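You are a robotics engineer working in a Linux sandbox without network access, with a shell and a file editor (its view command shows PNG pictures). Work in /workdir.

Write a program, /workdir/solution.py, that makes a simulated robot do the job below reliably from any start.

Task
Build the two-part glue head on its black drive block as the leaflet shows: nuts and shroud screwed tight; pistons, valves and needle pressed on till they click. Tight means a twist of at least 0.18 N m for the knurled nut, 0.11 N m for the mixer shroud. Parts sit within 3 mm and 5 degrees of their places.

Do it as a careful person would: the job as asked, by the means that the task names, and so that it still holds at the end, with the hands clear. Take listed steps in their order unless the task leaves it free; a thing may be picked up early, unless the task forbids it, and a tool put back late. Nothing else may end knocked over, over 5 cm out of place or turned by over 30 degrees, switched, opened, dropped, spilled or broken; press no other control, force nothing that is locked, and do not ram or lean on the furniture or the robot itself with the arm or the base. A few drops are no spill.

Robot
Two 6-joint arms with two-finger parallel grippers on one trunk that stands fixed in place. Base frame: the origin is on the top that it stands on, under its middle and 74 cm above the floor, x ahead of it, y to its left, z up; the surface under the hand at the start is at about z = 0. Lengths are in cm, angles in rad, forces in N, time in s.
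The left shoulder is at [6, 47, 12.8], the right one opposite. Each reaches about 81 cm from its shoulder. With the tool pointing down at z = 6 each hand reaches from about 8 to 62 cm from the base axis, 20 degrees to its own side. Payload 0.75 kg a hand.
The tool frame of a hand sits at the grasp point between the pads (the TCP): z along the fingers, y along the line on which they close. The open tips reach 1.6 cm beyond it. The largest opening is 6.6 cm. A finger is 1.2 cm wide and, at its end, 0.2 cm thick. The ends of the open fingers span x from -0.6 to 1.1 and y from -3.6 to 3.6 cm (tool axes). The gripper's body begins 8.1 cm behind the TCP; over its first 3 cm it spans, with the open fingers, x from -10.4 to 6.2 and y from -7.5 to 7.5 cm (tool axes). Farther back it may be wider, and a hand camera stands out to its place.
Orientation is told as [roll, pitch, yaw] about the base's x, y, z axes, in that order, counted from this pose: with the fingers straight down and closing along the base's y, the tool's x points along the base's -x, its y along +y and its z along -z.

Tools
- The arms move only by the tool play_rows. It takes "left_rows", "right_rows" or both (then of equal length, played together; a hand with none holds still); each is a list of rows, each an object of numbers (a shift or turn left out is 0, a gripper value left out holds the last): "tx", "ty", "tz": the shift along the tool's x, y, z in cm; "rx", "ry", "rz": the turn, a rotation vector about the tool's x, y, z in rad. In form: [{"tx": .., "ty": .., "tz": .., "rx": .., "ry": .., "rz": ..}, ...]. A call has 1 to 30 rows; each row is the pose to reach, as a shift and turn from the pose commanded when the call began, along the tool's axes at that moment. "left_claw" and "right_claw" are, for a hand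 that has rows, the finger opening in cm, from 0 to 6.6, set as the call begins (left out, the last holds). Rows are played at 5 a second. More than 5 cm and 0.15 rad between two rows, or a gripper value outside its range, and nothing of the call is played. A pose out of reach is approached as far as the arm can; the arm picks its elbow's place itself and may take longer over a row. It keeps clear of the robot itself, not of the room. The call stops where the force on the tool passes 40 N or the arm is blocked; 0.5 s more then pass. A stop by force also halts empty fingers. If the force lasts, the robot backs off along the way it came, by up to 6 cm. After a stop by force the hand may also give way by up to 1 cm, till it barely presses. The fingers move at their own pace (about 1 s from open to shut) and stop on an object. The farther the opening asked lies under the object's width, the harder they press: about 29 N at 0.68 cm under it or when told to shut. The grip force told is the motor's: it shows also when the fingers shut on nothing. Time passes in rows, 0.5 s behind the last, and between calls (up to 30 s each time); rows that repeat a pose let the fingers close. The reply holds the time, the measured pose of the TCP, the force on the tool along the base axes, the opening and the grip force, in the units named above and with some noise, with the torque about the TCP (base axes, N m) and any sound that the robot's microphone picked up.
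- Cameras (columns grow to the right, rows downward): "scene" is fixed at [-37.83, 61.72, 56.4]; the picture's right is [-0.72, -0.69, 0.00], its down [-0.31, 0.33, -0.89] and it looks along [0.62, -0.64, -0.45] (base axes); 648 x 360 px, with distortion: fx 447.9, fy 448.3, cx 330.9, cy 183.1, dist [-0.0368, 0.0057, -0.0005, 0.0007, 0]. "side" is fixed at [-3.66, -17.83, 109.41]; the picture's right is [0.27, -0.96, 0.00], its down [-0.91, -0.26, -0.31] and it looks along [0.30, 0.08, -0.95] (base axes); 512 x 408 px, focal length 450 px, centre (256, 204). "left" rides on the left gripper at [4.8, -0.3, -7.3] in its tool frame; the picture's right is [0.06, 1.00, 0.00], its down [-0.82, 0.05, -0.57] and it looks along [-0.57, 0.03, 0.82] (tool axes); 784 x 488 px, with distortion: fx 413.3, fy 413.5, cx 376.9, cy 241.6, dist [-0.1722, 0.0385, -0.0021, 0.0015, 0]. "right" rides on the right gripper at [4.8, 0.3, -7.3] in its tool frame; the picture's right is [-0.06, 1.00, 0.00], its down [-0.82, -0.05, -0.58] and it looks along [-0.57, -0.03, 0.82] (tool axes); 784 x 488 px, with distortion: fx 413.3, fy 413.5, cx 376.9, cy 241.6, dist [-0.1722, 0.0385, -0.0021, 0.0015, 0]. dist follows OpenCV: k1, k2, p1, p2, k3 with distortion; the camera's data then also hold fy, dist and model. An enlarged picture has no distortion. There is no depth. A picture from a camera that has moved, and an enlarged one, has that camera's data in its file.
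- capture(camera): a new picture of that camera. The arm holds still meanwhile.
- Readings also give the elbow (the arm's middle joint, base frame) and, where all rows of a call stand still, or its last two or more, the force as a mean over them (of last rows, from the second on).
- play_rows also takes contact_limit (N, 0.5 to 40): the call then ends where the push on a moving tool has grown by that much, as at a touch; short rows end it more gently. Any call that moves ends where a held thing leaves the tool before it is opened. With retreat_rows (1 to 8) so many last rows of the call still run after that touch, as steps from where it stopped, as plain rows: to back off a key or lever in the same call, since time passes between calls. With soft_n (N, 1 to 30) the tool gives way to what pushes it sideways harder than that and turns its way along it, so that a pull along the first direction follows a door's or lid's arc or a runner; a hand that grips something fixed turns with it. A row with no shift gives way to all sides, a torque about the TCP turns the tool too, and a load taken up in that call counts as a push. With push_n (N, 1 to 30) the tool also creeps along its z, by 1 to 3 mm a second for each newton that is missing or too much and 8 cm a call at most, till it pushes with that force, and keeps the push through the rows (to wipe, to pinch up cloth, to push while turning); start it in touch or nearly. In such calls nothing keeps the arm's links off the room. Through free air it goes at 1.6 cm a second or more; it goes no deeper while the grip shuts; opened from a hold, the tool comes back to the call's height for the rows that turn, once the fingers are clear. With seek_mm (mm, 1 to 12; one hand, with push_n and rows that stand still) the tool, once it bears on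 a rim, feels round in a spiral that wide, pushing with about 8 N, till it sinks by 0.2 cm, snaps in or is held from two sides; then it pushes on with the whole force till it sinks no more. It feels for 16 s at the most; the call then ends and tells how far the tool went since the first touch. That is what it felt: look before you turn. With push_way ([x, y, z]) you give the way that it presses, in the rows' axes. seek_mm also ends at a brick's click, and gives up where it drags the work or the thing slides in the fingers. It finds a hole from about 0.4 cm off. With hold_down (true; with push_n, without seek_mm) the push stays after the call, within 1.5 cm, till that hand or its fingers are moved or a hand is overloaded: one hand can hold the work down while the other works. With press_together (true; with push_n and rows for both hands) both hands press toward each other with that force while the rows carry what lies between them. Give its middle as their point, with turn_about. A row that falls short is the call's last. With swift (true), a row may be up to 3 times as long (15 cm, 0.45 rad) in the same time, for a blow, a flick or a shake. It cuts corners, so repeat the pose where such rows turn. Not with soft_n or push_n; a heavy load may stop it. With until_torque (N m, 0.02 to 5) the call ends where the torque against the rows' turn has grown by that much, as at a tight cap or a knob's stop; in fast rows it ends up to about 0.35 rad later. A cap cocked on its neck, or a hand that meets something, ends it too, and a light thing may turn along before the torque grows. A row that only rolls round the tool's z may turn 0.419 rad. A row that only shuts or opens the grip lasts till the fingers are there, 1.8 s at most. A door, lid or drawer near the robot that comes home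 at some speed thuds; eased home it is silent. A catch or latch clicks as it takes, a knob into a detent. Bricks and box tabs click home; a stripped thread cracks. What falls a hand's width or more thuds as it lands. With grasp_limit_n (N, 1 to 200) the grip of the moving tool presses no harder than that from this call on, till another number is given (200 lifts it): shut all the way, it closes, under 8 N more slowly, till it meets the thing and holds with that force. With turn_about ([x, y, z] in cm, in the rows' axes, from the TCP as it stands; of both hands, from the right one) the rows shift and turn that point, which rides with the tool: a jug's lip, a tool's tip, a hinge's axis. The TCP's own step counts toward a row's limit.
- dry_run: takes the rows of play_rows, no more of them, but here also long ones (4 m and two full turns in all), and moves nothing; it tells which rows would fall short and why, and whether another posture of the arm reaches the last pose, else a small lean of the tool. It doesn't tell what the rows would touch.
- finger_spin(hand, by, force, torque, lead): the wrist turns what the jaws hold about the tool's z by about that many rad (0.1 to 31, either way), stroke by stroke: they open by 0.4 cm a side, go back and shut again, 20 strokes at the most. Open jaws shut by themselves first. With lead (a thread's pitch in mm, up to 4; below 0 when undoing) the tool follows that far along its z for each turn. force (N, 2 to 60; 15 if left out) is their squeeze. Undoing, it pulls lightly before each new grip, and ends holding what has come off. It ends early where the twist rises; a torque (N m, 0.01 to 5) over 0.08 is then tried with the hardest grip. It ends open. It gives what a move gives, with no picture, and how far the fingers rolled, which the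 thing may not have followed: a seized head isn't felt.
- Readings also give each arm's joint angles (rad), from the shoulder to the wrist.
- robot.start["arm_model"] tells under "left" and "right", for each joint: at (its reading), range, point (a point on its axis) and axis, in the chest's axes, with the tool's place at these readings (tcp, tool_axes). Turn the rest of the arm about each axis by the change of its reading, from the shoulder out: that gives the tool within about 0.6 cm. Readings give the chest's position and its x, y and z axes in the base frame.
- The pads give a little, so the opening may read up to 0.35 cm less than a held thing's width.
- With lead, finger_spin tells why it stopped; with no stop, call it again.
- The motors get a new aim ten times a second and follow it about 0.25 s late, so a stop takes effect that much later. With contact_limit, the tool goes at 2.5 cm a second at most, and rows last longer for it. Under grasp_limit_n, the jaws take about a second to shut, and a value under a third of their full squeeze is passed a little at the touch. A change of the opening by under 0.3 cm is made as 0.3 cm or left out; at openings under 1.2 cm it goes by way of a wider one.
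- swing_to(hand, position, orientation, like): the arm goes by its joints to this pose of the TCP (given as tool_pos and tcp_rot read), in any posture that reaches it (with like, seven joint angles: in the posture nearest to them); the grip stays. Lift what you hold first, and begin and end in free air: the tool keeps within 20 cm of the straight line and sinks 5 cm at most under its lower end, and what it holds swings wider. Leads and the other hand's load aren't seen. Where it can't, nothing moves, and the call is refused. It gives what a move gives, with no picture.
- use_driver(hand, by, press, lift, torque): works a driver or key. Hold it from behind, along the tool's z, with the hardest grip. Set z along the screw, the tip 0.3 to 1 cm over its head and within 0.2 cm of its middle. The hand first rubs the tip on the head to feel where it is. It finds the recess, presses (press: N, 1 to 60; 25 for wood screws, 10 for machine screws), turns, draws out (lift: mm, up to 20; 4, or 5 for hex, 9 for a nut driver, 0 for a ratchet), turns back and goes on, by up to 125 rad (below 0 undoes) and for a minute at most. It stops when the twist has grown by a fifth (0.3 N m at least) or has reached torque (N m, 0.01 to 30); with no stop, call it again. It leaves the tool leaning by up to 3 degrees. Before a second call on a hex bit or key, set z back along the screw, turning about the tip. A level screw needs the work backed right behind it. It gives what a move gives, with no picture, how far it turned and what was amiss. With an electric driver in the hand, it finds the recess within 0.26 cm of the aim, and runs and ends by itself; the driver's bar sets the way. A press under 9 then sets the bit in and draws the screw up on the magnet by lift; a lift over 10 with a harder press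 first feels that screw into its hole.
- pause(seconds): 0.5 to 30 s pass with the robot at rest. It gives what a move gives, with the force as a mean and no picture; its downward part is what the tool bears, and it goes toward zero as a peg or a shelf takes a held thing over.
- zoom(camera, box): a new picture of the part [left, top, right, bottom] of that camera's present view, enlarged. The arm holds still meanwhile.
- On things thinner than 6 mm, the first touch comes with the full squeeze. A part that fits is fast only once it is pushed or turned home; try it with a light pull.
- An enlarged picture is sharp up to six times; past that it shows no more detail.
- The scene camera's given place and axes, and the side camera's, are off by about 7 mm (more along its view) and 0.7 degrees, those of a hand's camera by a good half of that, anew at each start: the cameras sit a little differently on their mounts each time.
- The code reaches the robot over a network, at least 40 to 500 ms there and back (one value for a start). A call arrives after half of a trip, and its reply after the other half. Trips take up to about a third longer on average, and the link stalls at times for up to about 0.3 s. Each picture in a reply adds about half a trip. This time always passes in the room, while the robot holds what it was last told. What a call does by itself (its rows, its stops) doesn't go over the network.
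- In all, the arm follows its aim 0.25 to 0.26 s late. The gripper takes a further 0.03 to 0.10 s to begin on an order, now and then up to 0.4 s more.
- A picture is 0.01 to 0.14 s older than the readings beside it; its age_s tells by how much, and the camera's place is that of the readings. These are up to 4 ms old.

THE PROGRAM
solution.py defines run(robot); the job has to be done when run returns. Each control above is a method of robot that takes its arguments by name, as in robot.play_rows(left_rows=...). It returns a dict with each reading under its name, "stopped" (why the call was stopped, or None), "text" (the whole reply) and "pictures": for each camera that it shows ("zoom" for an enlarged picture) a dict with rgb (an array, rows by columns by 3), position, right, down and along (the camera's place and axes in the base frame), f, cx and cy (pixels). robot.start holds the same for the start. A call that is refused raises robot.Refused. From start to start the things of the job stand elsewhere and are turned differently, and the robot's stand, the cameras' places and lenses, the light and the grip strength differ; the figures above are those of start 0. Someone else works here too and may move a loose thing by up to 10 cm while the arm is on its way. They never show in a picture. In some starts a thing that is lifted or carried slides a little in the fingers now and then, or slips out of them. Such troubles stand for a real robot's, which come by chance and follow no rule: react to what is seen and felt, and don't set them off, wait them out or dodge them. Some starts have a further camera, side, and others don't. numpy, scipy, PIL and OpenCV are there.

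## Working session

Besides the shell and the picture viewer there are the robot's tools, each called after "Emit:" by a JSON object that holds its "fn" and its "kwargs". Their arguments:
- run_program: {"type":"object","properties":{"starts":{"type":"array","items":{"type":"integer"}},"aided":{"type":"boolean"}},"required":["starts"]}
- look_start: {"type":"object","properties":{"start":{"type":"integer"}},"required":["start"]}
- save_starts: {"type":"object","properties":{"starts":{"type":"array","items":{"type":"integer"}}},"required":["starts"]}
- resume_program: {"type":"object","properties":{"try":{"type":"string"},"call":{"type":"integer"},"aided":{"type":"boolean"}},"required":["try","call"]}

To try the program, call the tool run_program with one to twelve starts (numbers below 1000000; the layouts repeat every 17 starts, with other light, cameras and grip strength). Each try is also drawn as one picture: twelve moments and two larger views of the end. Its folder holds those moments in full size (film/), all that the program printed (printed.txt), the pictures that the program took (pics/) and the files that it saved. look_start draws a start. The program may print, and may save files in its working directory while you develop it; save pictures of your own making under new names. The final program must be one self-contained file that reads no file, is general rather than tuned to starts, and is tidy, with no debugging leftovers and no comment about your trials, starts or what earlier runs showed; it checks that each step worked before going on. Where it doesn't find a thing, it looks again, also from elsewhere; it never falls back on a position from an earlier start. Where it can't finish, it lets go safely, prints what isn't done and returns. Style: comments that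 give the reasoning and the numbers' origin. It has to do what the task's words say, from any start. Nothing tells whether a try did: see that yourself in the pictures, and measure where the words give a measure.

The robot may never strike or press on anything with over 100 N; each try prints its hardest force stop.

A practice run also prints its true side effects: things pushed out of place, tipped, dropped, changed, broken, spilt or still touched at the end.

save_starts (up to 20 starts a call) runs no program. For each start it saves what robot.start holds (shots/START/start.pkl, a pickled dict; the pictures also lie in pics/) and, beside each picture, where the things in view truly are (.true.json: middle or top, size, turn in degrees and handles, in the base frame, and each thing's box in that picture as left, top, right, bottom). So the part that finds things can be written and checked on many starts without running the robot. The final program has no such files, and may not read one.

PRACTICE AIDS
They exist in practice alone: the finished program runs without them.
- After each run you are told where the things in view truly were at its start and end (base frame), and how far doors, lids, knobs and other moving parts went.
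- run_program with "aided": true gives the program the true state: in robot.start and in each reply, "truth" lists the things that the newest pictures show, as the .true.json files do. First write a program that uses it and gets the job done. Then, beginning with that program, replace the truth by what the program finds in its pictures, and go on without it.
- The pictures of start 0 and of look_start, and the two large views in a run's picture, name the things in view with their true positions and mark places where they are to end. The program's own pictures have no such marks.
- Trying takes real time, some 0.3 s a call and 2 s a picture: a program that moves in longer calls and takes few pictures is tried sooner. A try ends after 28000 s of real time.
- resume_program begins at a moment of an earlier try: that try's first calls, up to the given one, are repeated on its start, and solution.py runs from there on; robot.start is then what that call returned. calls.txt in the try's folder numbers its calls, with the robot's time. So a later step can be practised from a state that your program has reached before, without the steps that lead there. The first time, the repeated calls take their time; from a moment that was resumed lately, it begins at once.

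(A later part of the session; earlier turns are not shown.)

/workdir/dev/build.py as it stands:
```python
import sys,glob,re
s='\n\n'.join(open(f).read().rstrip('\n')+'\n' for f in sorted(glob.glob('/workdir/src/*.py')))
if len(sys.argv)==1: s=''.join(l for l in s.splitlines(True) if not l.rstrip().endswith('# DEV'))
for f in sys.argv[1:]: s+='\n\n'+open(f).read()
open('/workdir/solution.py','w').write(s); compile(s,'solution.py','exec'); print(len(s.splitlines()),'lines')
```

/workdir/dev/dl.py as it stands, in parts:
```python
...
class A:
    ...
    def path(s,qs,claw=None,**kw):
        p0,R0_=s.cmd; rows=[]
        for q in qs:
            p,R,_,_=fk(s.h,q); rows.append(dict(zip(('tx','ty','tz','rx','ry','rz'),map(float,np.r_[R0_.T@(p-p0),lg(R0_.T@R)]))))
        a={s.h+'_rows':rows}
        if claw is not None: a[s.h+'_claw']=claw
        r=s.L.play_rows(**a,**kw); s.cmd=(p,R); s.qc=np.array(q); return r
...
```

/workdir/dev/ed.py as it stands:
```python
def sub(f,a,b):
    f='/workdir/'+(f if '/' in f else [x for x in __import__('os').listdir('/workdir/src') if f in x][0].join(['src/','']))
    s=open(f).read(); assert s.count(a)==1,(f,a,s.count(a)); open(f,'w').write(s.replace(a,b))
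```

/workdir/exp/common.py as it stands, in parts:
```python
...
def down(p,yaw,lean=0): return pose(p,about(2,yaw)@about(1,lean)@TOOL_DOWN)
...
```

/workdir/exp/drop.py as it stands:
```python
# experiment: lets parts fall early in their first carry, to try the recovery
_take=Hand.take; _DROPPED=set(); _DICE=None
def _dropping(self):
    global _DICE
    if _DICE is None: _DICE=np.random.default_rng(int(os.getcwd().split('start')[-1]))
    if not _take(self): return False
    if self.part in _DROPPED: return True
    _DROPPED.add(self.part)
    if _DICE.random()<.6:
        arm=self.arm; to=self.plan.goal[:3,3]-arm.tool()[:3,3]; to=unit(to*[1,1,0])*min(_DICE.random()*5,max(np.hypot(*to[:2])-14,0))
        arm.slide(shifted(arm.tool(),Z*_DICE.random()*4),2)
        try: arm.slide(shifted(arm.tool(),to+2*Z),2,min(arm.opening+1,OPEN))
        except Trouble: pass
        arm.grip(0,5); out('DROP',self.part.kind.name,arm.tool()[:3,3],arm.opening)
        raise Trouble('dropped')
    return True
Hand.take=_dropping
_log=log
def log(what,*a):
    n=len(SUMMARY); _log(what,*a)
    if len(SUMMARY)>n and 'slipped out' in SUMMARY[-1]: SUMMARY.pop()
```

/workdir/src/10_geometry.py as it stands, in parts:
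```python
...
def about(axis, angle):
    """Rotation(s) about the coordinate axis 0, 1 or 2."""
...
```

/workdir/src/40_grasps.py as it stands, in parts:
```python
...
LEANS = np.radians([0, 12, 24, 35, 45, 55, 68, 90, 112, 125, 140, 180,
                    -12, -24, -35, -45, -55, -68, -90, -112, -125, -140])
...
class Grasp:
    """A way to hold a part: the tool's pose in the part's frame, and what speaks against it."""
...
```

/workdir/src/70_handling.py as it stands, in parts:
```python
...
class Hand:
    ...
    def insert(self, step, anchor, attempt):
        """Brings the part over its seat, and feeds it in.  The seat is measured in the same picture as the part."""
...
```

```bash
cd /workdir/dev; cat > e9.py <<'EOF'
import sys; sys.path.insert(0,'/workdir/dev')
from ed import sub
sub('40_grasps','''which only serve to lay it on its side."""''','''which only serve to move it or lay it down."""''')
sub('40_grasps','if 1.9 < abs(lean) < 2.5]','if abs(lean) > 1.9]')
EOF
python3 e9.py; cd ..; python3 dev/build.py exp/dev.py exp/drop.py; cd dev; (OMP_NUM_THREADS=1 timeout 500 python3 falltest.py 3 40 valve > /tmp/f_c.txt 2>&1 & (OMP_NUM_THREADS=1 timeout 300 python3 falltest.py 4 30 nut) > /tmp/f_d.txt 2>&1; wait); wc -l /tmp/f_[cd].txt; grep -h "FAIL\|Error\|180" /tmp/f_[cd].txt
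```

```text
2185 lines
  40 /tmp/f_c.txt
  30 /tmp/f_d.txt
  70 total
15 check valve U [14. -2.] gap 5.0 FAIL
15 check valve U [20. -5.] gap 0.0 FAIL
4 check valve U [ 28. -10.] gap -0.1 FAIL
15 knurled nut U [20.  1.] gap 0.0 FAIL
12 knurled nut U [ 7. -3.] gap 0.4 FAIL
14 knurled nut U [ 41. -15.] gap 0.5 FAIL
```

```bash
cd /workdir/dev; cat > e10.py <<'EOF'
import sys; sys.path.insert(0,'/workdir/dev')
from ed import sub
sub('40_grasps','''Grasp(about(1, lean), .55, [.2, 0, 1.], kind.foot, 1, True) for lean in LEANS if abs(lean) > 1.9]''','''Grasp(about(1, np.pi - lean), .55, [.2, 0, 1], kind.foot, 1, True) for lean in LEANS if abs(lean) < 1.3]''')
EOF
python3 e10.py; cd ..; python3 dev/build.py exp/dev.py exp/drop.py; cd dev; (OMP_NUM_THREADS=1 timeout 500 python3 falltest.py 3 40 valve > /tmp/f_c.txt 2>&1 & (OMP_NUM_THREADS=1 timeout 300 python3 falltest.py 4 30 nut) > /tmp/f_d.txt 2>&1; wait); wc -l /tmp/f_[cd].txt; grep -h "FAIL\|Error\|1[5-8][0-9]\*" /tmp/f_[cd].txt
```

```text
2185 lines
  40 /tmp/f_c.txt
  30 /tmp/f_d.txt
  70 total
15 check valve U [14. -2.] gap 5.0 R168*(1.3,0.4)~L125*(0.6,6.3)~L35(2.1,0.3)>L0(0.3,0.8)
15 check valve U [20. -5.] gap 0.0 FAIL
4 check valve U [ 28. -10.] gap -0.1 R156*(8.6,0.4)~L125*(0.6,6.3)~L35(2.1,0.3)>L0(0.3,0.8)
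15 knurled nut U [20.  1.] gap 0.0 FAIL
12 knurled nut U [ 7. -3.] gap 0.4 FAIL
14 knurled nut U [ 41. -15.] gap 0.5 FAIL
```

Emit:
{"fn": "run_program", "kwargs": {"starts": [0,2,3,4,5,6,9,10,11,12,13,14], "aided": true}}

```text
start 0: the program ran to its end; ended at 1312 s after 755 calls; force stops 0; side effects: none; picture: runs/039_start0/film.png
truly, at the start (base frame, cm): resin barrel middle [3.7, 22.8, 2.5], turned 87.0 degrees; hardener barrel middle [39.4, -3.7, 2.5], turned 37.0 degrees; manifold middle [31.8, 17.0, 3.0], turned -30.0 degrees; mixer tube middle [20.6, -0.2, 4.2], turned 5.0 degrees; large piston middle [32.2, -3.3, 0.9], turned -14.0 degrees; small piston middle [40.1, -13.2, 0.9], turned 108.0 degrees; knurled nut middle [32.6, 25.5, 1.1], turned 178.0 degrees; check valve middle [12.2, -10.3, 0.7], turned -27.0 degrees; knurled nut middle [36.8, -38.8, 1.1], turned 77.0 degrees; check valve middle [41.3, 3.7, 0.7], turned -66.0 degrees; mixer shroud middle [12.1, -18.7, 1.4], turned -157.0 degrees; dosing needle middle [32.4, -23.1, 1.4], turned 67.0 degrees; parts box middle [61.7, 38.4, 2.3], turned -87.0 degrees; peg board middle [30.2, -23.2, 0.9], turned -69.0 degrees; push fitting middle [57.1, -45.3, 1.8], turned -94.0 degrees; push fitting middle [57.1, -50.3, 1.8], turned -89.0 degrees
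truly, at the end (base frame, cm): resin barrel middle [24.5, -0.9, 5.9], turned 177.0 degrees; hardener barrel middle [24.5, -5.1, 5.9], turned 53.0 degrees; manifold middle [24.5, -3.0, 10.9], turned -90.0 degrees; mixer tube middle [24.5, -3.0, 16.4], turned 83.0 degrees; large piston middle [24.5, -0.9, 5.5], turned 13.0 degrees; small piston middle [24.5, -5.1, 5.5], turned 132.0 degrees; knurled nut middle [24.5, 3.4, 11.5], turned 121.0 degrees; check valve middle [24.5, -5.9, 10.7], turned -133.0 degrees; knurled nut middle [24.5, -9.4, 11.5], turned -92.0 degrees; check valve middle [24.5, -0.2, 10.7], turned -78.0 degrees; mixer shroud middle [24.5, -3.0, 15.0], turned 35.0 degrees; dosing needle middle [24.5, -3.0, 20.3], turned 71.0 degrees; peg board middle [30.2, -23.2, 0.9], turned -69.0 degrees; push fitting middle [57.1, -45.3, 1.8], turned -94.0 degrees; push fitting middle [57.1, -50.3, 1.8], turned -89.0 degrees; push fitting middle [57.1, -55.4, 1.8], turned -92.0 degrees
done 12 calls 755 cpu 116 95:it is not where it was|313:the fingers did not shut on |326:the fingers did not shut on |342:the fingers did not shut on |348:it is not where it was|364:the fingers did not shut on |656:it is not where it was

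start 2: the program ran to its end; ended at 1406 s after 702 calls; force stops 0; side effects: none; picture: runs/039_start2/film.png
truly, at the start (base frame, cm): resin barrel middle [22.4, 39.5, 2.5], turned -178.0 degrees; hardener barrel middle [23.4, -16.4, 2.5], turned 121.0 degrees; manifold middle [29.1, 19.8, 3.0], turned -92.0 degrees; mixer tube middle [13.0, -18.7, 3.4], turned -12.0 degrees; large piston middle [12.3, 36.8, 0.9], turned -11.0 degrees; small piston middle [14.4, 23.5, 0.9], turned -82.0 degrees; knurled nut middle [0.4, 26.7, 1.1], turned 15.0 degrees; check valve middle [23.3, -24.5, 0.7], turned 109.0 degrees; knurled nut middle [6.0, -31.6, 1.1], turned 118.0 degrees; check valve middle [13.6, 8.4, 0.7], turned -157.0 degrees; mixer shroud middle [26.7, 0.4, 1.4], turned 71.0 degrees; dosing needle middle [33.0, -2.0, 0.6], turned -102.0 degrees; push fitting middle [52.1, -45.3, 1.8], turned -89.0 degrees; push fitting middle [52.1, -50.4, 1.8], turned -92.0 degrees; leaflet middle [49.0, 9.8, 13.3], turned -97.0 degrees; push fitting middle [52.1, -40.3, 1.8], turned -94.0 degrees
truly, at the end (base frame, cm): resin barrel middle [19.5, 4.1, 5.9], turned 94.0 degrees; hardener barrel middle [19.5, -0.1, 5.9], turned -73.0 degrees; manifold middle [19.5, 2.0, 10.9], turned -90.0 degrees; mixer tube middle [19.5, 2.0, 16.4], turned -128.0 degrees; large piston middle [19.5, 4.1, 5.5], turned 6.0 degrees; small piston middle [19.5, -0.1, 5.5], turned -150.0 degrees; knurled nut middle [19.5, 8.4, 11.5], turned 12.0 degrees; check valve middle [19.5, -0.9, 10.7], turned -43.0 degrees; knurled nut middle [19.5, -4.4, 11.5], turned 108.0 degrees; check valve middle [19.5, 5.0, 10.7], turned -94.0 degrees; mixer shroud middle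 [19.5, 2.0, 15.0], turned 131.0 degrees; dosing needle middle [19.5, 2.0, 20.3], turned 16.0 degrees; push fitting middle [52.1, -45.3, 1.8], turned -89.0 degrees; push fitting middle [52.1, -40.3, 1.8], turned -94.0 degrees; push fitting middle [52.1, -50.4, 1.8], turned -92.0 degrees; spare fitting bin middle [54.0, -45.0, 3.5], turned -88.0 degrees
done 12 calls 702 cpu 94

start 3: the program ran to its end; ended at 1562 s after 893 calls; force stops 0; side effects: none; picture: runs/039_start3/film.png
truly, at the start (base frame, cm): resin barrel middle [34.5, 8.3, 2.5], turned -90.0 degrees; hardener barrel middle [9.1, -6.3, 2.5], turned -2.0 degrees; manifold middle [26.3, 30.4, 3.0], turned -21.0 degrees; mixer tube middle [20.8, -3.0, 4.2], turned 64.0 degrees; large piston middle [37.2, -5.6, 0.9], turned -147.0 degrees; small piston middle [22.2, -23.8, 0.9], turned 168.0 degrees; knurled nut middle [11.1, 13.7, 1.1], turned -24.0 degrees; check valve middle [42.3, -22.6, 0.7], turned 30.0 degrees; knurled nut middle [32.2, -42.9, 1.1], turned 84.0 degrees; check valve middle [30.8, -12.9, 0.7], turned 94.0 degrees; mixer shroud middle [33.6, -36.8, 1.4], turned 176.0 degrees; dosing needle middle [41.7, -4.1, 0.6], turned 78.0 degrees; peg board middle [35.0, -24.5, 0.9], turned -90.0 degrees; leaflet middle [56.1, 6.8, 13.3], turned -85.0 degrees; parts box middle [61.7, 38.3, 2.3], turned -87.0 degrees
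truly, at the end (base frame, cm): 
done 12 calls 893 cpu 159 756:the mixer shroud is lost|769:it is not where it was

start 4: the program ran to its end; ended at 1041 s after 541 calls; force stops 0; side effects: none; picture: runs/039_start4/film.png
truly, at the start (base frame, cm): resin barrel middle [14.7, 23.2, 2.5], turned -98.0 degrees; hardener barrel middle [35.7, -9.9, 2.5], turned -3.0 degrees; manifold middle [36.4, 20.8, 3.0], turned 93.0 degrees; mixer tube middle [13.2, -3.6, 3.4], turned -24.0 degrees; large piston middle [15.8, -10.7, 0.9], turned -21.0 degrees; small piston middle [36.9, 4.9, 0.9], turned -120.0 degrees; knurled nut middle [23.9, 21.2, 1.1], turned 89.0 degrees; check valve middle [32.2, -4.3, 0.7], turned 101.0 degrees; knurled nut middle [5.3, -13.4, 1.1], turned 160.0 degrees; check valve middle [44.8, -30.6, 0.7], turned 162.0 degrees; mixer shroud middle [27.5, -37.4, 1.4], turned 2.0 degrees; dosing needle middle [39.5, -31.5, 0.6], turned -131.0 degrees; peg board middle [35.0, -24.5, 0.9], turned -90.0 degrees; leaflet middle [53.7, -2.7, 13.3], turned -85.0 degrees
truly, at the end (base frame, cm): 
Stopped: knurled nut: the fingers did not shut on it.
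Not done: knurled nut, check valve, check valve, mixer tube, mixer shroud, dosing needle
done 6 calls 541 cpu 120 147:it is not where it was|243:it is not where it was|425:the fingers did not shut on |442:the fingers did not shut on |454:the fingers did not shut on |467:the fingers did not shut on |480:the fingers did not shut on |495:the fingers did not shut on |508:the fingers did not shut on |523:the fingers did not shut on |539:the fingers did not shut on

start 5: the program ran to its end; ended at 1571 s after 874 calls; force stops 0; side effects: none; picture: runs/039_start5/film.png
truly, at the start (base frame, cm): resin barrel middle [5.9, 21.3, 2.5], turned 38.0 degrees; hardener barrel middle [12.2, -18.4, 2.5], turned 14.0 degrees; manifold middle [26.8, 34.4, 3.0], turned -75.0 degrees; mixer tube middle [34.5, 27.4, 3.4], turned 147.0 degrees; large piston middle [15.5, 8.2, 0.9], turned -49.0 degrees; small piston middle [33.5, -7.2, 0.9], turned -23.0 degrees; knurled nut middle [32.7, 21.8, 1.1], turned 138.0 degrees; check valve middle [13.5, 1.0, 0.7], turned -47.0 degrees; knurled nut middle [33.2, -19.4, 1.1], turned -28.0 degrees; check valve middle [18.2, -5.7, 0.7], turned 118.0 degrees; mixer shroud middle [30.9, -28.2, 1.4], turned 23.0 degrees; dosing needle middle [35.1, 10.5, 0.6], turned 42.0 degrees; push fitting middle [57.1, -45.4, 1.8], turned -92.0 degrees; push fitting middle [57.1, -40.3, 1.8], turned -89.0 degrees; push fitting middle [57.1, -35.3, 1.8], turned -94.0 degrees; spare fitting bin middle [59.0, -40.0, 3.5], turned -88.0 degrees
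truly, at the end (base frame, cm): resin barrel middle [24.5, 9.1, 5.9], turned 0.0 degrees; hardener barrel middle [24.5, 4.9, 5.9], turned 15.0 degrees; manifold middle [24.5, 7.0, 10.9], turned -90.0 degrees; mixer tube middle [34.5, 27.4, 3.4], turned 147.0 degrees; large piston middle [24.5, 9.1, 5.5], turned -98.0 degrees; small piston middle [24.5, 4.9, 5.5], turned 44.0 degrees; knurled nut middle [24.5, 13.4, 11.5], turned 90.0 degrees; check valve middle [24.5, 9.9, 10.7], turned -53.0 degrees; knurled nut middle [24.5, 0.6, 11.5], turned -28.0 degrees; check valve middle [20.2, -9.6, 1.5], turned -68.0 degrees; mixer shroud middle [30.9, -28.2, 1.4], turned 23.0 degrees; dosing needle middle [35.1, 10.5, 0.6], turned 42.0 degrees; push fitting middle [57.1, -40.3, 1.8], turned -89.0 degrees; push fitting middle [57.1, -45.4, 1.8], turned -92.0 degrees; push fitting middle [57.1, -35.3, 1.8], turned -94.0 degrees; spare fitting bin middle [59.0, -40.0, 3.5], turned -88.0 degrees
Stopped: check valve: the check valve is lost.
Not done: check valve, mixer tube, mixer shroud, dosing needle
done 8 calls 874 cpu 259 251:it is not where it was|416:the fingers slid off it|544:the check valve is lost|587:the check valve is lost|627:the check valve is lost|670:the check valve is lost|709:the check valve is lost|749:the check valve is lost|792:the check valve is lost|835:the check valve is lost|874:the check valve is lost

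start 6: the program ran to its end; ended at 1347 s after 850 calls; force stops 0; side effects: none; picture: runs/039_start6/film.png
truly, at the start (base frame, cm): resin barrel middle [15.7, 25.0, 2.5], turned -27.0 degrees; hardener barrel middle [37.7, -26.2, 2.5], turned 15.0 degrees; manifold middle [32.0, 20.5, 3.0], turned -111.0 degrees; mixer tube middle [32.2, 1.2, 3.4], turned -9.0 degrees; large piston middle [11.5, 17.3, 0.9], turned -115.0 degrees; small piston middle [8.8, -2.2, 0.9], turned 152.0 degrees; knurled nut middle [15.0, 7.9, 1.1], turned 82.0 degrees; check valve middle [27.9, -12.3, 0.7], turned -141.0 degrees; knurled nut middle [26.7, -44.5, 1.1], turned 102.0 degrees; check valve middle [35.9, -7.6, 0.7], turned -40.0 degrees; mixer shroud middle [33.8, -17.3, 1.4], turned 93.0 degrees; dosing needle middle [27.4, 3.8, 0.6], turned -154.0 degrees; leaflet middle [53.0, -5.0, 13.3], turned -90.0 degrees; peg board middle [30.0, -29.5, 0.9], turned -90.0 degrees; parts box middle [56.7, 33.3, 2.3], turned -87.0 degrees; parts box middle [57.1, 44.8, 2.3], turned -90.0 degrees
truly, at the end (base frame, cm): resin barrel middle [19.5, -5.9, 5.9], turned 116.0 degrees; hardener barrel middle [19.5, -10.1, 5.9], turned -173.0 degrees; manifold middle [19.5, -8.0, 10.9], turned -90.0 degrees; mixer tube middle [19.5, -8.0, 16.4], turned -43.0 degrees; large piston middle [19.5, -5.9, 5.5], turned 52.0 degrees; small piston middle [19.5, -10.1, 5.5], turned -90.0 degrees; knurled nut middle [19.5, -1.6, 11.5], turned 4.0 degrees; check valve middle [19.5, -11.0, 10.7], turned 0.0 degrees; knurled nut middle [19.5, -14.4, 11.5], turned 107.0 degrees; check valve middle [19.5, -5.1, 10.7], turned -7.0 degrees; mixer shroud middle [19.5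, -8.0, 15.0], turned 22.0 degrees; dosing needle middle [19.5, -8.0, 20.3], turned -119.0 degrees; peg board middle [30.0, -29.5, 0.9], turned -90.0 degrees; push fitting middle [52.1, -50.3, 1.8], turned -94.0 degrees; push fitting middle [52.1, -55.3, 1.8], turned -89.0 degrees; push fitting middle [55.8, -49.8, 1.8], turned -85.0 degrees
done 12 calls 850 cpu 93 180:it did not go in|193:it did not go in|208:it did not go in|223:it did not go in|237:it does not go in|258:it did not go in|272:it did not go in|285:it did not go in|296:it did not go in|310:it does not go in|507:it is not where it was|805:it is not where it was

start 9: the program ran to its end; ended at 2131 s after 1120 calls; force stops 0; side effects: none; picture: runs/039_start9/film.png
truly, at the start (base frame, cm): resin barrel middle [4.5, 24.7, 2.5], turned -27.0 degrees; hardener barrel middle [29.7, 0.7, 2.5], turned 169.0 degrees; manifold middle [31.3, 11.9, 3.0], turned 73.0 degrees; mixer tube middle [16.3, -26.8, 3.4], turned 67.0 degrees; large piston middle [18.6, 25.9, 0.9], turned -33.0 degrees; small piston middle [11.5, -7.6, 0.9], turned -11.0 degrees; knurled nut middle [24.9, 24.3, 1.1], turned -56.0 degrees; check valve middle [14.9, -19.2, 0.7], turned 30.0 degrees; knurled nut middle [23.3, -18.8, 1.1], turned 132.0 degrees; check valve middle [2.0, -27.2, 0.7], turned -143.0 degrees; mixer shroud middle [22.5, -9.4, 1.7], turned -20.0 degrees; dosing needle middle [23.0, -23.3, 0.6], turned 155.0 degrees; peg board middle [30.0, -19.5, 0.9], turned -90.0 degrees; leaflet middle [50.2, -6.1, 13.3], turned -94.0 degrees; push fitting middle [52.1, -40.3, 1.8], turned -94.0 degrees; push fitting middle [55.8, -39.8, 1.8], turned -85.0 degrees
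truly, at the end (base frame, cm): resin barrel middle [19.5, 4.1, 5.9], turned -102.0 degrees; hardener barrel middle [19.5, -0.1, 5.9], turned -5.0 degrees; manifold middle [19.5, 2.0, 10.9], turned -90.0 degrees; mixer tube middle [16.3, -26.8, 3.4], turned 67.0 degrees; large piston middle [19.5, 4.1, 5.5], turned -33.0 degrees; small piston middle [19.5, -0.1, 5.5], turned 54.0 degrees; knurled nut middle [19.5, 8.4, 11.5], turned 118.0 degrees; check valve middle [19.5, 5.0, 10.7], turned 84.0 degrees; knurled nut middle [19.5, -4.4, 11.5], turned 114.0 degrees; check valve middle [-4.9, -30.6, 0.8], turned -68.0 degrees; mixer shroud middle [22.5, -9.4, 1.7], turned -20.0 degrees; dosing needle middle [23.0, -23.3, 0.6], turned 155.0 degrees; push fitting middle [52.1, -45.3, 1.8], turned -89.0 degrees; push fitting middle [52.1, -40.3, 1.8], turned -94.0 degrees; push fitting middle [52.1, -50.4, 1.8], turned -92.0 degrees; peg board middle [30.0, -19.5, 0.9], turned -90.0 degrees
Stopped: check valve: the check valve is lost.
Not done: check valve, mixer tube, mixer shroud, dosing needle
done 8 calls 1120 cpu 241 84:it did not go in|98:it did not go in|265:it is not on its seat|292:it did not go in|308:it did not go in|322:it did not go in|339:it did not go in|352:it does not go in|370:it did not go in|386:it did not go in|400:it did not go in|413:it did not go home|426:it does not go in|652:it did not go in|668:it did not go in|683:it did not go home|694:it did not go in|705:it does not go in|725:it did n

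start 10: the program ran to its end; ended at 1121 s after 627 calls; force stops 0; side effects: none; picture: runs/039_start10/film.png
truly, at the start (base frame, cm): resin barrel middle [33.8, 16.4, 2.5], turned -102.0 degrees; hardener barrel middle [38.9, 0.7, 2.5], turned -47.0 degrees; manifold middle [27.2, 38.7, 3.0], turned 29.0 degrees; mixer tube middle [24.6, -5.2, 3.4], turned -172.0 degrees; large piston middle [22.6, 29.0, 0.9], turned -36.0 degrees; small piston middle [9.4, 0.1, 0.9], turned 145.0 degrees; knurled nut middle [6.7, 31.7, 1.1], turned 18.0 degrees; check valve middle [19.7, -13.3, 0.7], turned 169.0 degrees; knurled nut middle [14.3, -28.0, 1.1], turned 56.0 degrees; check valve middle [38.8, 7.4, 0.7], turned -124.0 degrees; mixer shroud middle [43.1, -17.1, 1.4], turned -107.0 degrees; dosing needle middle [26.1, -18.3, 0.6], turned -105.0 degrees; peg board middle [35.0, -14.5, 0.9], turned -90.0 degrees; leaflet middle [55.3, 17.2, 13.3], turned -95.0 degrees
truly, at the end (base frame, cm): resin barrel middle [24.5, 9.1, 5.9], turned -91.0 degrees; hardener barrel middle [24.5, 4.9, 5.9], turned 173.0 degrees; manifold middle [24.5, 7.0, 10.9], turned -90.0 degrees; mixer tube middle [24.5, 7.0, 16.4], turned 56.0 degrees; large piston middle [24.5, 9.1, 5.5], turned -47.0 degrees; small piston middle [24.5, 4.9, 5.5], turned 78.0 degrees; knurled nut middle [24.5, 13.4, 11.5], turned 154.0 degrees; check valve middle [24.5, 4.1, 10.7], turned 44.0 degrees; knurled nut middle [24.5, 0.6, 11.5], turned 45.0 degrees; check valve middle [24.5, 9.9, 10.7], turned -66.0 degrees; mixer shroud middle [24.5, 7.0, 15.0], turned -63.0 degrees; dosing needle middle [24.5, 7.0, 20.3], turned -42.0 degrees; push fitting middle [57.1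, -40.3, 1.8], turned -89.0 degrees; push fitting middle [57.1, -45.4, 1.8], turned -92.0 degrees; push fitting middle [57.1, -35.3, 1.8], turned -94.0 degrees; peg board middle [35.0, -14.5, 0.9], turned -90.0 degrees
done 12 calls 627 cpu 81

start 11: the program ran to its end; ended at 1254 s after 691 calls; force stops 0; side effects: none; picture: runs/039_start11/film.png
truly, at the start (base frame, cm): resin barrel middle [28.1, 11.3, 2.5], turned -82.0 degrees; hardener barrel middle [29.6, -35.8, 2.5], turned -70.0 degrees; manifold middle [17.4, 29.8, 3.0], turned 147.0 degrees; mixer tube middle [36.3, -16.2, 4.2], turned 81.0 degrees; large piston middle [11.8, 19.8, 0.9], turned 21.0 degrees; small piston middle [32.2, 6.5, 0.9], turned 9.0 degrees; knurled nut middle [9.8, -8.2, 1.1], turned 39.0 degrees; check valve middle [12.8, 8.5, 0.7], turned -34.0 degrees; knurled nut middle [18.9, -45.4, 1.1], turned 92.0 degrees; check valve middle [21.6, -20.0, 0.7], turned -89.0 degrees; mixer shroud middle [23.0, -16.6, 1.4], turned -97.0 degrees; dosing needle middle [14.7, -25.6, 0.6], turned 32.0 degrees; peg board middle [34.9, -14.5, 0.9], turned -96.0 degrees; parts box middle [57.1, 49.8, 2.3], turned -90.0 degrees; parts box middle [56.7, 38.3, 2.3], turned -87.0 degrees; leaflet middle [50.3, -8.9, 13.3], turned -91.0 degrees
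truly, at the end (base frame, cm): resin barrel middle [19.5, -0.9, 5.9], turned -52.0 degrees; hardener barrel middle [19.5, -5.1, 5.9], turned 111.0 degrees; manifold middle [19.5, -3.0, 10.9], turned -90.0 degrees; mixer tube middle [19.5, -3.0, 16.4], turned 73.0 degrees; large piston middle [19.5, -0.9, 5.5], turned -21.0 degrees; small piston middle [19.5, -5.1, 5.5], turned 81.0 degrees; knurled nut middle [19.5, 3.4, 11.5], turned 77.0 degrees; check valve middle [19.5, -0.1, 10.7], turned 14.0 degrees; knurled nut middle [19.5, -9.4, 11.5], turned 154.0 degrees; check valve middle [19.5, -5.9, 10.7], turned 91.0 degrees; mixer shroud middle [19.5, -3.0, 15.0], turned -138.0 degrees; dosing needle middle [19.5, -3.0, 20.3], turned -9.0 degrees; push fitting middle [52.1, -45.3, 1.8], turned -94.0 degrees; push fitting middle [52.1, -50.3, 1.8], turned -89.0 degrees; push fitting middle [52.1, -55.4, 1.8], turned -92.0 degrees; spare fitting bin middle [54.0, -50.0, 3.5], turned -88.0 degrees
done 12 calls 691 cpu 101

start 12: the program ran to its end; ended at 951 s after 576 calls; force stops 0; side effects: none; picture: runs/039_start12/film.png
truly, at the start (base frame, cm): resin barrel middle [33.2, 22.5, 2.5], turned -103.0 degrees; hardener barrel middle [0.1, -22.1, 2.5], turned 147.0 degrees; manifold middle [24.5, 27.6, 3.0], turned -98.0 degrees; mixer tube middle [35.5, 5.6, 3.4], turned 52.0 degrees; large piston middle [35.4, 15.2, 0.9], turned 18.0 degrees; small piston middle [10.5, -8.8, 0.9], turned -90.0 degrees; knurled nut middle [14.9, 17.5, 1.1], turned 117.0 degrees; check valve middle [31.7, -6.2, 0.7], turned -122.0 degrees; knurled nut middle [7.6, -13.3, 1.1], turned -65.0 degrees; check valve middle [11.8, -22.9, 0.7],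 turned -151.0 degrees; mixer shroud middle [22.1, -35.3, 1.4], turned -85.0 degrees; dosing needle middle [16.3, -15.3, 0.6], turned -31.0 degrees; peg board middle [30.0, -19.5, 0.9], turned -90.0 degrees; leaflet middle [50.0, 14.3, 13.3], turned -89.0 degrees; push fitting middle [52.1, -40.3, 1.8], turned -94.0 degrees; push fitting middle [55.8, -39.8, 1.8], turned -85.0 degrees
truly, at the end (base frame, cm): resin barrel middle [33.2, 22.5, 2.5], turned -103.0 degrees; hardener barrel middle [0.1, -22.1, 2.5], turned 147.0 degrees; manifold middle [24.5, 27.6, 3.0], turned -98.0 degrees; mixer tube middle [35.5, 5.6, 3.4], turned 52.0 degrees; large piston middle [28.8, 14.0, 1.4], turned 152.0 degrees; small piston middle [10.5, -8.8, 0.9], turned -90.0 degrees; knurled nut middle [14.9, 17.5, 1.1], turned 117.0 degrees; check valve middle [31.7, -6.2, 0.7], turned -122.0 degrees; knurled nut middle [7.6, -13.3, 1.1], turned -65.0 degrees; check valve middle [11.8, -22.9, 0.7], turned -151.0 degrees; mixer shroud middle [22.1, -35.3, 1.4], turned -85.0 degrees; dosing needle middle [16.3, -15.3, 0.6], turned -31.0 degrees; push fitting middle [52.1, -40.3, 1.8], turned -94.0 degrees; push fitting middle [52.1, -45.3, 1.8], turned -89.0 degrees; push fitting middle [52.1, -50.4, 1.8], turned -92.0 degrees; spare fitting bin middle [54.0, -45.0, 3.5], turned -88.0 degrees
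solution.py:2126: RuntimeWarning: invalid value encountered in arccos
  return '' if o is None else 'err %s tilt %.0f/%s'%(e,np.degrees(np.arccos(where[2,2])),o['tilt'])
Stopped: large piston: it does not go in.
Not done: large piston, small piston, resin barrel, hardener barrel, manifold, knurled nut, knurled nut, check valve, check valve, mixer tube, mixer shroud, dosing needle
done 0 calls 576 cpu 63 97:it is not where it was|113:it is not seen in the finger|115:it is not seen in the finger|127:it is not seen in the finger|149:it did not go in|159:it did not go in|168:it did not go in|176:it did not go in|190:it does not go in|211:it did not go in|225:it did not go in|239:it did not go in|248:it did not go in|262:it does not go in|282:it did not go in|286:it is not seen in the finger|298:it is

start 13: the program ran to its end; ended at 1506 s after 740 calls; force stops 0; side effects: none; picture: runs/039_start13/film.png
truly, at the start (base frame, cm): resin barrel middle [35.0, 8.5, 2.5], turned -143.0 degrees; hardener barrel middle [26.3, -18.5, 2.5], turned -72.0 degrees; manifold middle [29.3, 36.3, 3.0], turned 86.0 degrees; mixer tube middle [14.3, -16.2, 3.4], turned -161.0 degrees; large piston middle [44.7, 20.9, 0.9], turned -40.0 degrees; small piston middle [7.9, -28.5, 0.9], turned 98.0 degrees; knurled nut middle [8.3, 20.6, 1.1], turned 169.0 degrees; check valve middle [22.5, 8.2, 0.7], turned 43.0 degrees; knurled nut middle [34.8, -6.2, 1.1], turned 26.0 degrees; check valve middle [9.2, -14.9, 0.7], turned -68.0 degrees; mixer shroud middle [19.4, -36.3, 1.4], turned -85.0 degrees; dosing needle middle [39.4, -0.7, 0.6], turned 95.0 degrees; peg board middle [35.0, -24.5, 0.9], turned -90.0 degrees; leaflet middle [56.2, -8.7, 13.3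], turned -96.0 degrees
truly, at the end (base frame, cm): resin barrel middle [24.5, -0.9, 5.9], turned -13.0 degrees; hardener barrel middle [24.5, -5.1, 5.9], turned -64.0 degrees; manifold middle [24.5, -3.0, 10.9], turned -90.0 degrees; mixer tube middle [24.5, -3.0, 16.4], turned -119.0 degrees; large piston middle [24.5, -0.9, 5.5], turned -85.0 degrees; small piston middle [24.5, -5.1, 5.5], turned 131.0 degrees; knurled nut middle [24.5, 3.4, 11.5], turned -84.0 degrees; check valve middle [24.5, -0.1, 10.7], turned -51.0 degrees; knurled nut middle [24.5, -9.4, 11.5], turned -170.0 degrees; check valve middle [24.5, -5.9, 10.7], turned -177.0 degrees; mixer shroud middle [24.5, -3.0, 15.0], turned -4.0 degrees; dosing needle middle [45.9, -4.6, 0.6], turned -25.0 degrees; peg board middle [35.0, -24.5, 0.9], turned -90.0 degrees; push fitting middle [57.1, -45.3, 1.8], turned -94.0 degrees; push fitting middle [57.1, -50.3, 1.8], turned -89.0 degrees; push fitting middle [57.1, -55.4, 1.8], turned -92.0 degrees
Stopped: dosing needle: no hand can take it.
Not done: dosing needle
done 11 calls 740 cpu 122 629:it is not where it was|703:it is not where it was|707:no hand can take it|711:no hand can take it|715:no hand can take it|719:no hand can take it|723:no hand can take it|727:no hand can take it|731:no hand can take it|735:no hand can take it|739:no hand can take it

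start 14: the program ran to its end; ended at 1239 s after 584 calls; force stops 0; side effects: none; picture: runs/039_start14/film.png
truly, at the start (base frame, cm): resin barrel middle [1.4, 13.4, 2.5], turned 157.0 degrees; hardener barrel middle [0.6, -20.3, 2.5], turned 143.0 degrees; manifold middle [23.8, 0.1, 3.0], turned 133.0 degrees; mixer tube middle [28.9, -14.0, 3.4], turned -21.0 degrees; large piston middle [9.3, 27.9, 0.9], turned -46.0 degrees; small piston middle [5.2, 5.8, 0.9], turned -114.0 degrees; knurled nut middle [19.9, 18.4, 1.1], turned 147.0 degrees; check valve middle [2.8, -30.9, 0.7], turned 124.0 degrees; knurled nut middle [40.5, -37.4, 1.1], turned 87.0 degrees; check valve middle [32.3, -31.3, 0.7], turned -84.0 degrees; mixer shroud middle [20.8, -17.6, 1.4], turned -77.0 degrees; dosing needle middle [6.0, -7.0, 0.6], turned -30.0 degrees; leaflet middle [45.4, 2.6, 13.3], turned -98.0 degrees; peg board middle [25.0, -29.5, 0.9], turned -90.0 degrees; parts box middle [51.7, 33.3, 2.3], turned -87.0 degrees
truly, at the end (base frame, cm): resin barrel middle [1.4, 13.4, 2.5], turned 157.0 degrees; hardener barrel middle [0.6, -20.3, 2.5], turned 143.0 degrees; manifold middle [23.8, 0.1, 3.0], turned 133.0 degrees; mixer tube middle [28.9, -14.0, 3.4], turned -21.0 degrees; large piston middle [14.5, -5.9, 5.5], turned -10.0 degrees; small piston middle [-11.9, 20.7, 1.0], turned -49.0 degrees; knurled nut middle [19.9, 18.4, 1.1], turned 147.0 degrees; check valve middle [13.7, -30.4, 0.8], turned -93.0 degrees; knurled nut middle [40.5, -37.4, 1.1], turned 87.0 degrees; check valve middle [32.3, -31.3, 0.7], turned -84.0 degrees; mixer shroud middle [20.8, -17.6, 1.4], turned -77.0 degrees; dosing needle middle [27.6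, 10.8, 0.6], turned -30.0 degrees; peg board middle [25.0, -29.5, 0.9], turned -90.0 degrees; push fitting middle [47.1, -50.3, 1.8], turned -94.0 degrees; parts box middle [52.1, 44.8, 2.3], turned -90.0 degrees; push fitting middle [47.1, -55.3, 1.8], turned -89.0 degrees
Stopped: small piston: the small piston is lost.
Not done: small piston, resin barrel, hardener barrel, manifold, knurled nut, knurled nut, check valve, check valve, mixer tube, mixer shroud, dosing needle
done 1 calls 584 cpu 390 214:the small piston is lost|262:the small piston is lost|313:the small piston is lost|361:the small piston is lost|414:the small piston is lost|465:the small piston is lost|514:the small piston is lost|536:it is not where it was|583:the small piston is lost
```

```bash
cd /workdir; cp dev/final_v1.py solution.py; for d in runs/039_start*; do echo "$d drops $(grep -c DROP $d/log.txt) done $(grep -c DONE $d/log.txt)"; done
```

```text
runs/039_start0 drops 6 done 12
runs/039_start10 drops 6 done 12
runs/039_start11 drops 8 done 12
runs/039_start12 drops 1 done 0
runs/039_start13 drops 6 done 11
runs/039_start14 drops 2 done 1
runs/039_start2 drops 7 done 12
runs/039_start3 drops 11 done 12
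runs/039_start4 drops 6 done 6
runs/039_start5 drops 5 done 8
runs/039_start6 drops 8 done 12
runs/039_start9 drops 3 done 8
```

```bash
cd /workdir; ls; wc -l src/*.py; cmp solution.py dev/final_v1.py && echo same; ls runs | tail -15
```

```text
dev
exp
pics
runs
shots
solution.py
src
start0
    19 src/00_head.py
   130 src/10_geometry.py
   249 src/20_arm.py
   222 src/30_things.py
   124 src/35_room.py
   173 src/40_grasps.py
   124 src/50_view.py
    62 src/55_fit.py
   192 src/56_find.py
    39 src/58_calibrate.py
   196 src/60_cell.py
   199 src/70_handling.py
   139 src/75_screwing.py
   204 src/80_job.py
  2072 total
same
038_start15
038_start6
038_start7
039_start0
039_start10
039_start11
039_start12
039_start13
039_start14
039_start2
039_start3
039_start4
039_start5
039_start6
039_start9
```

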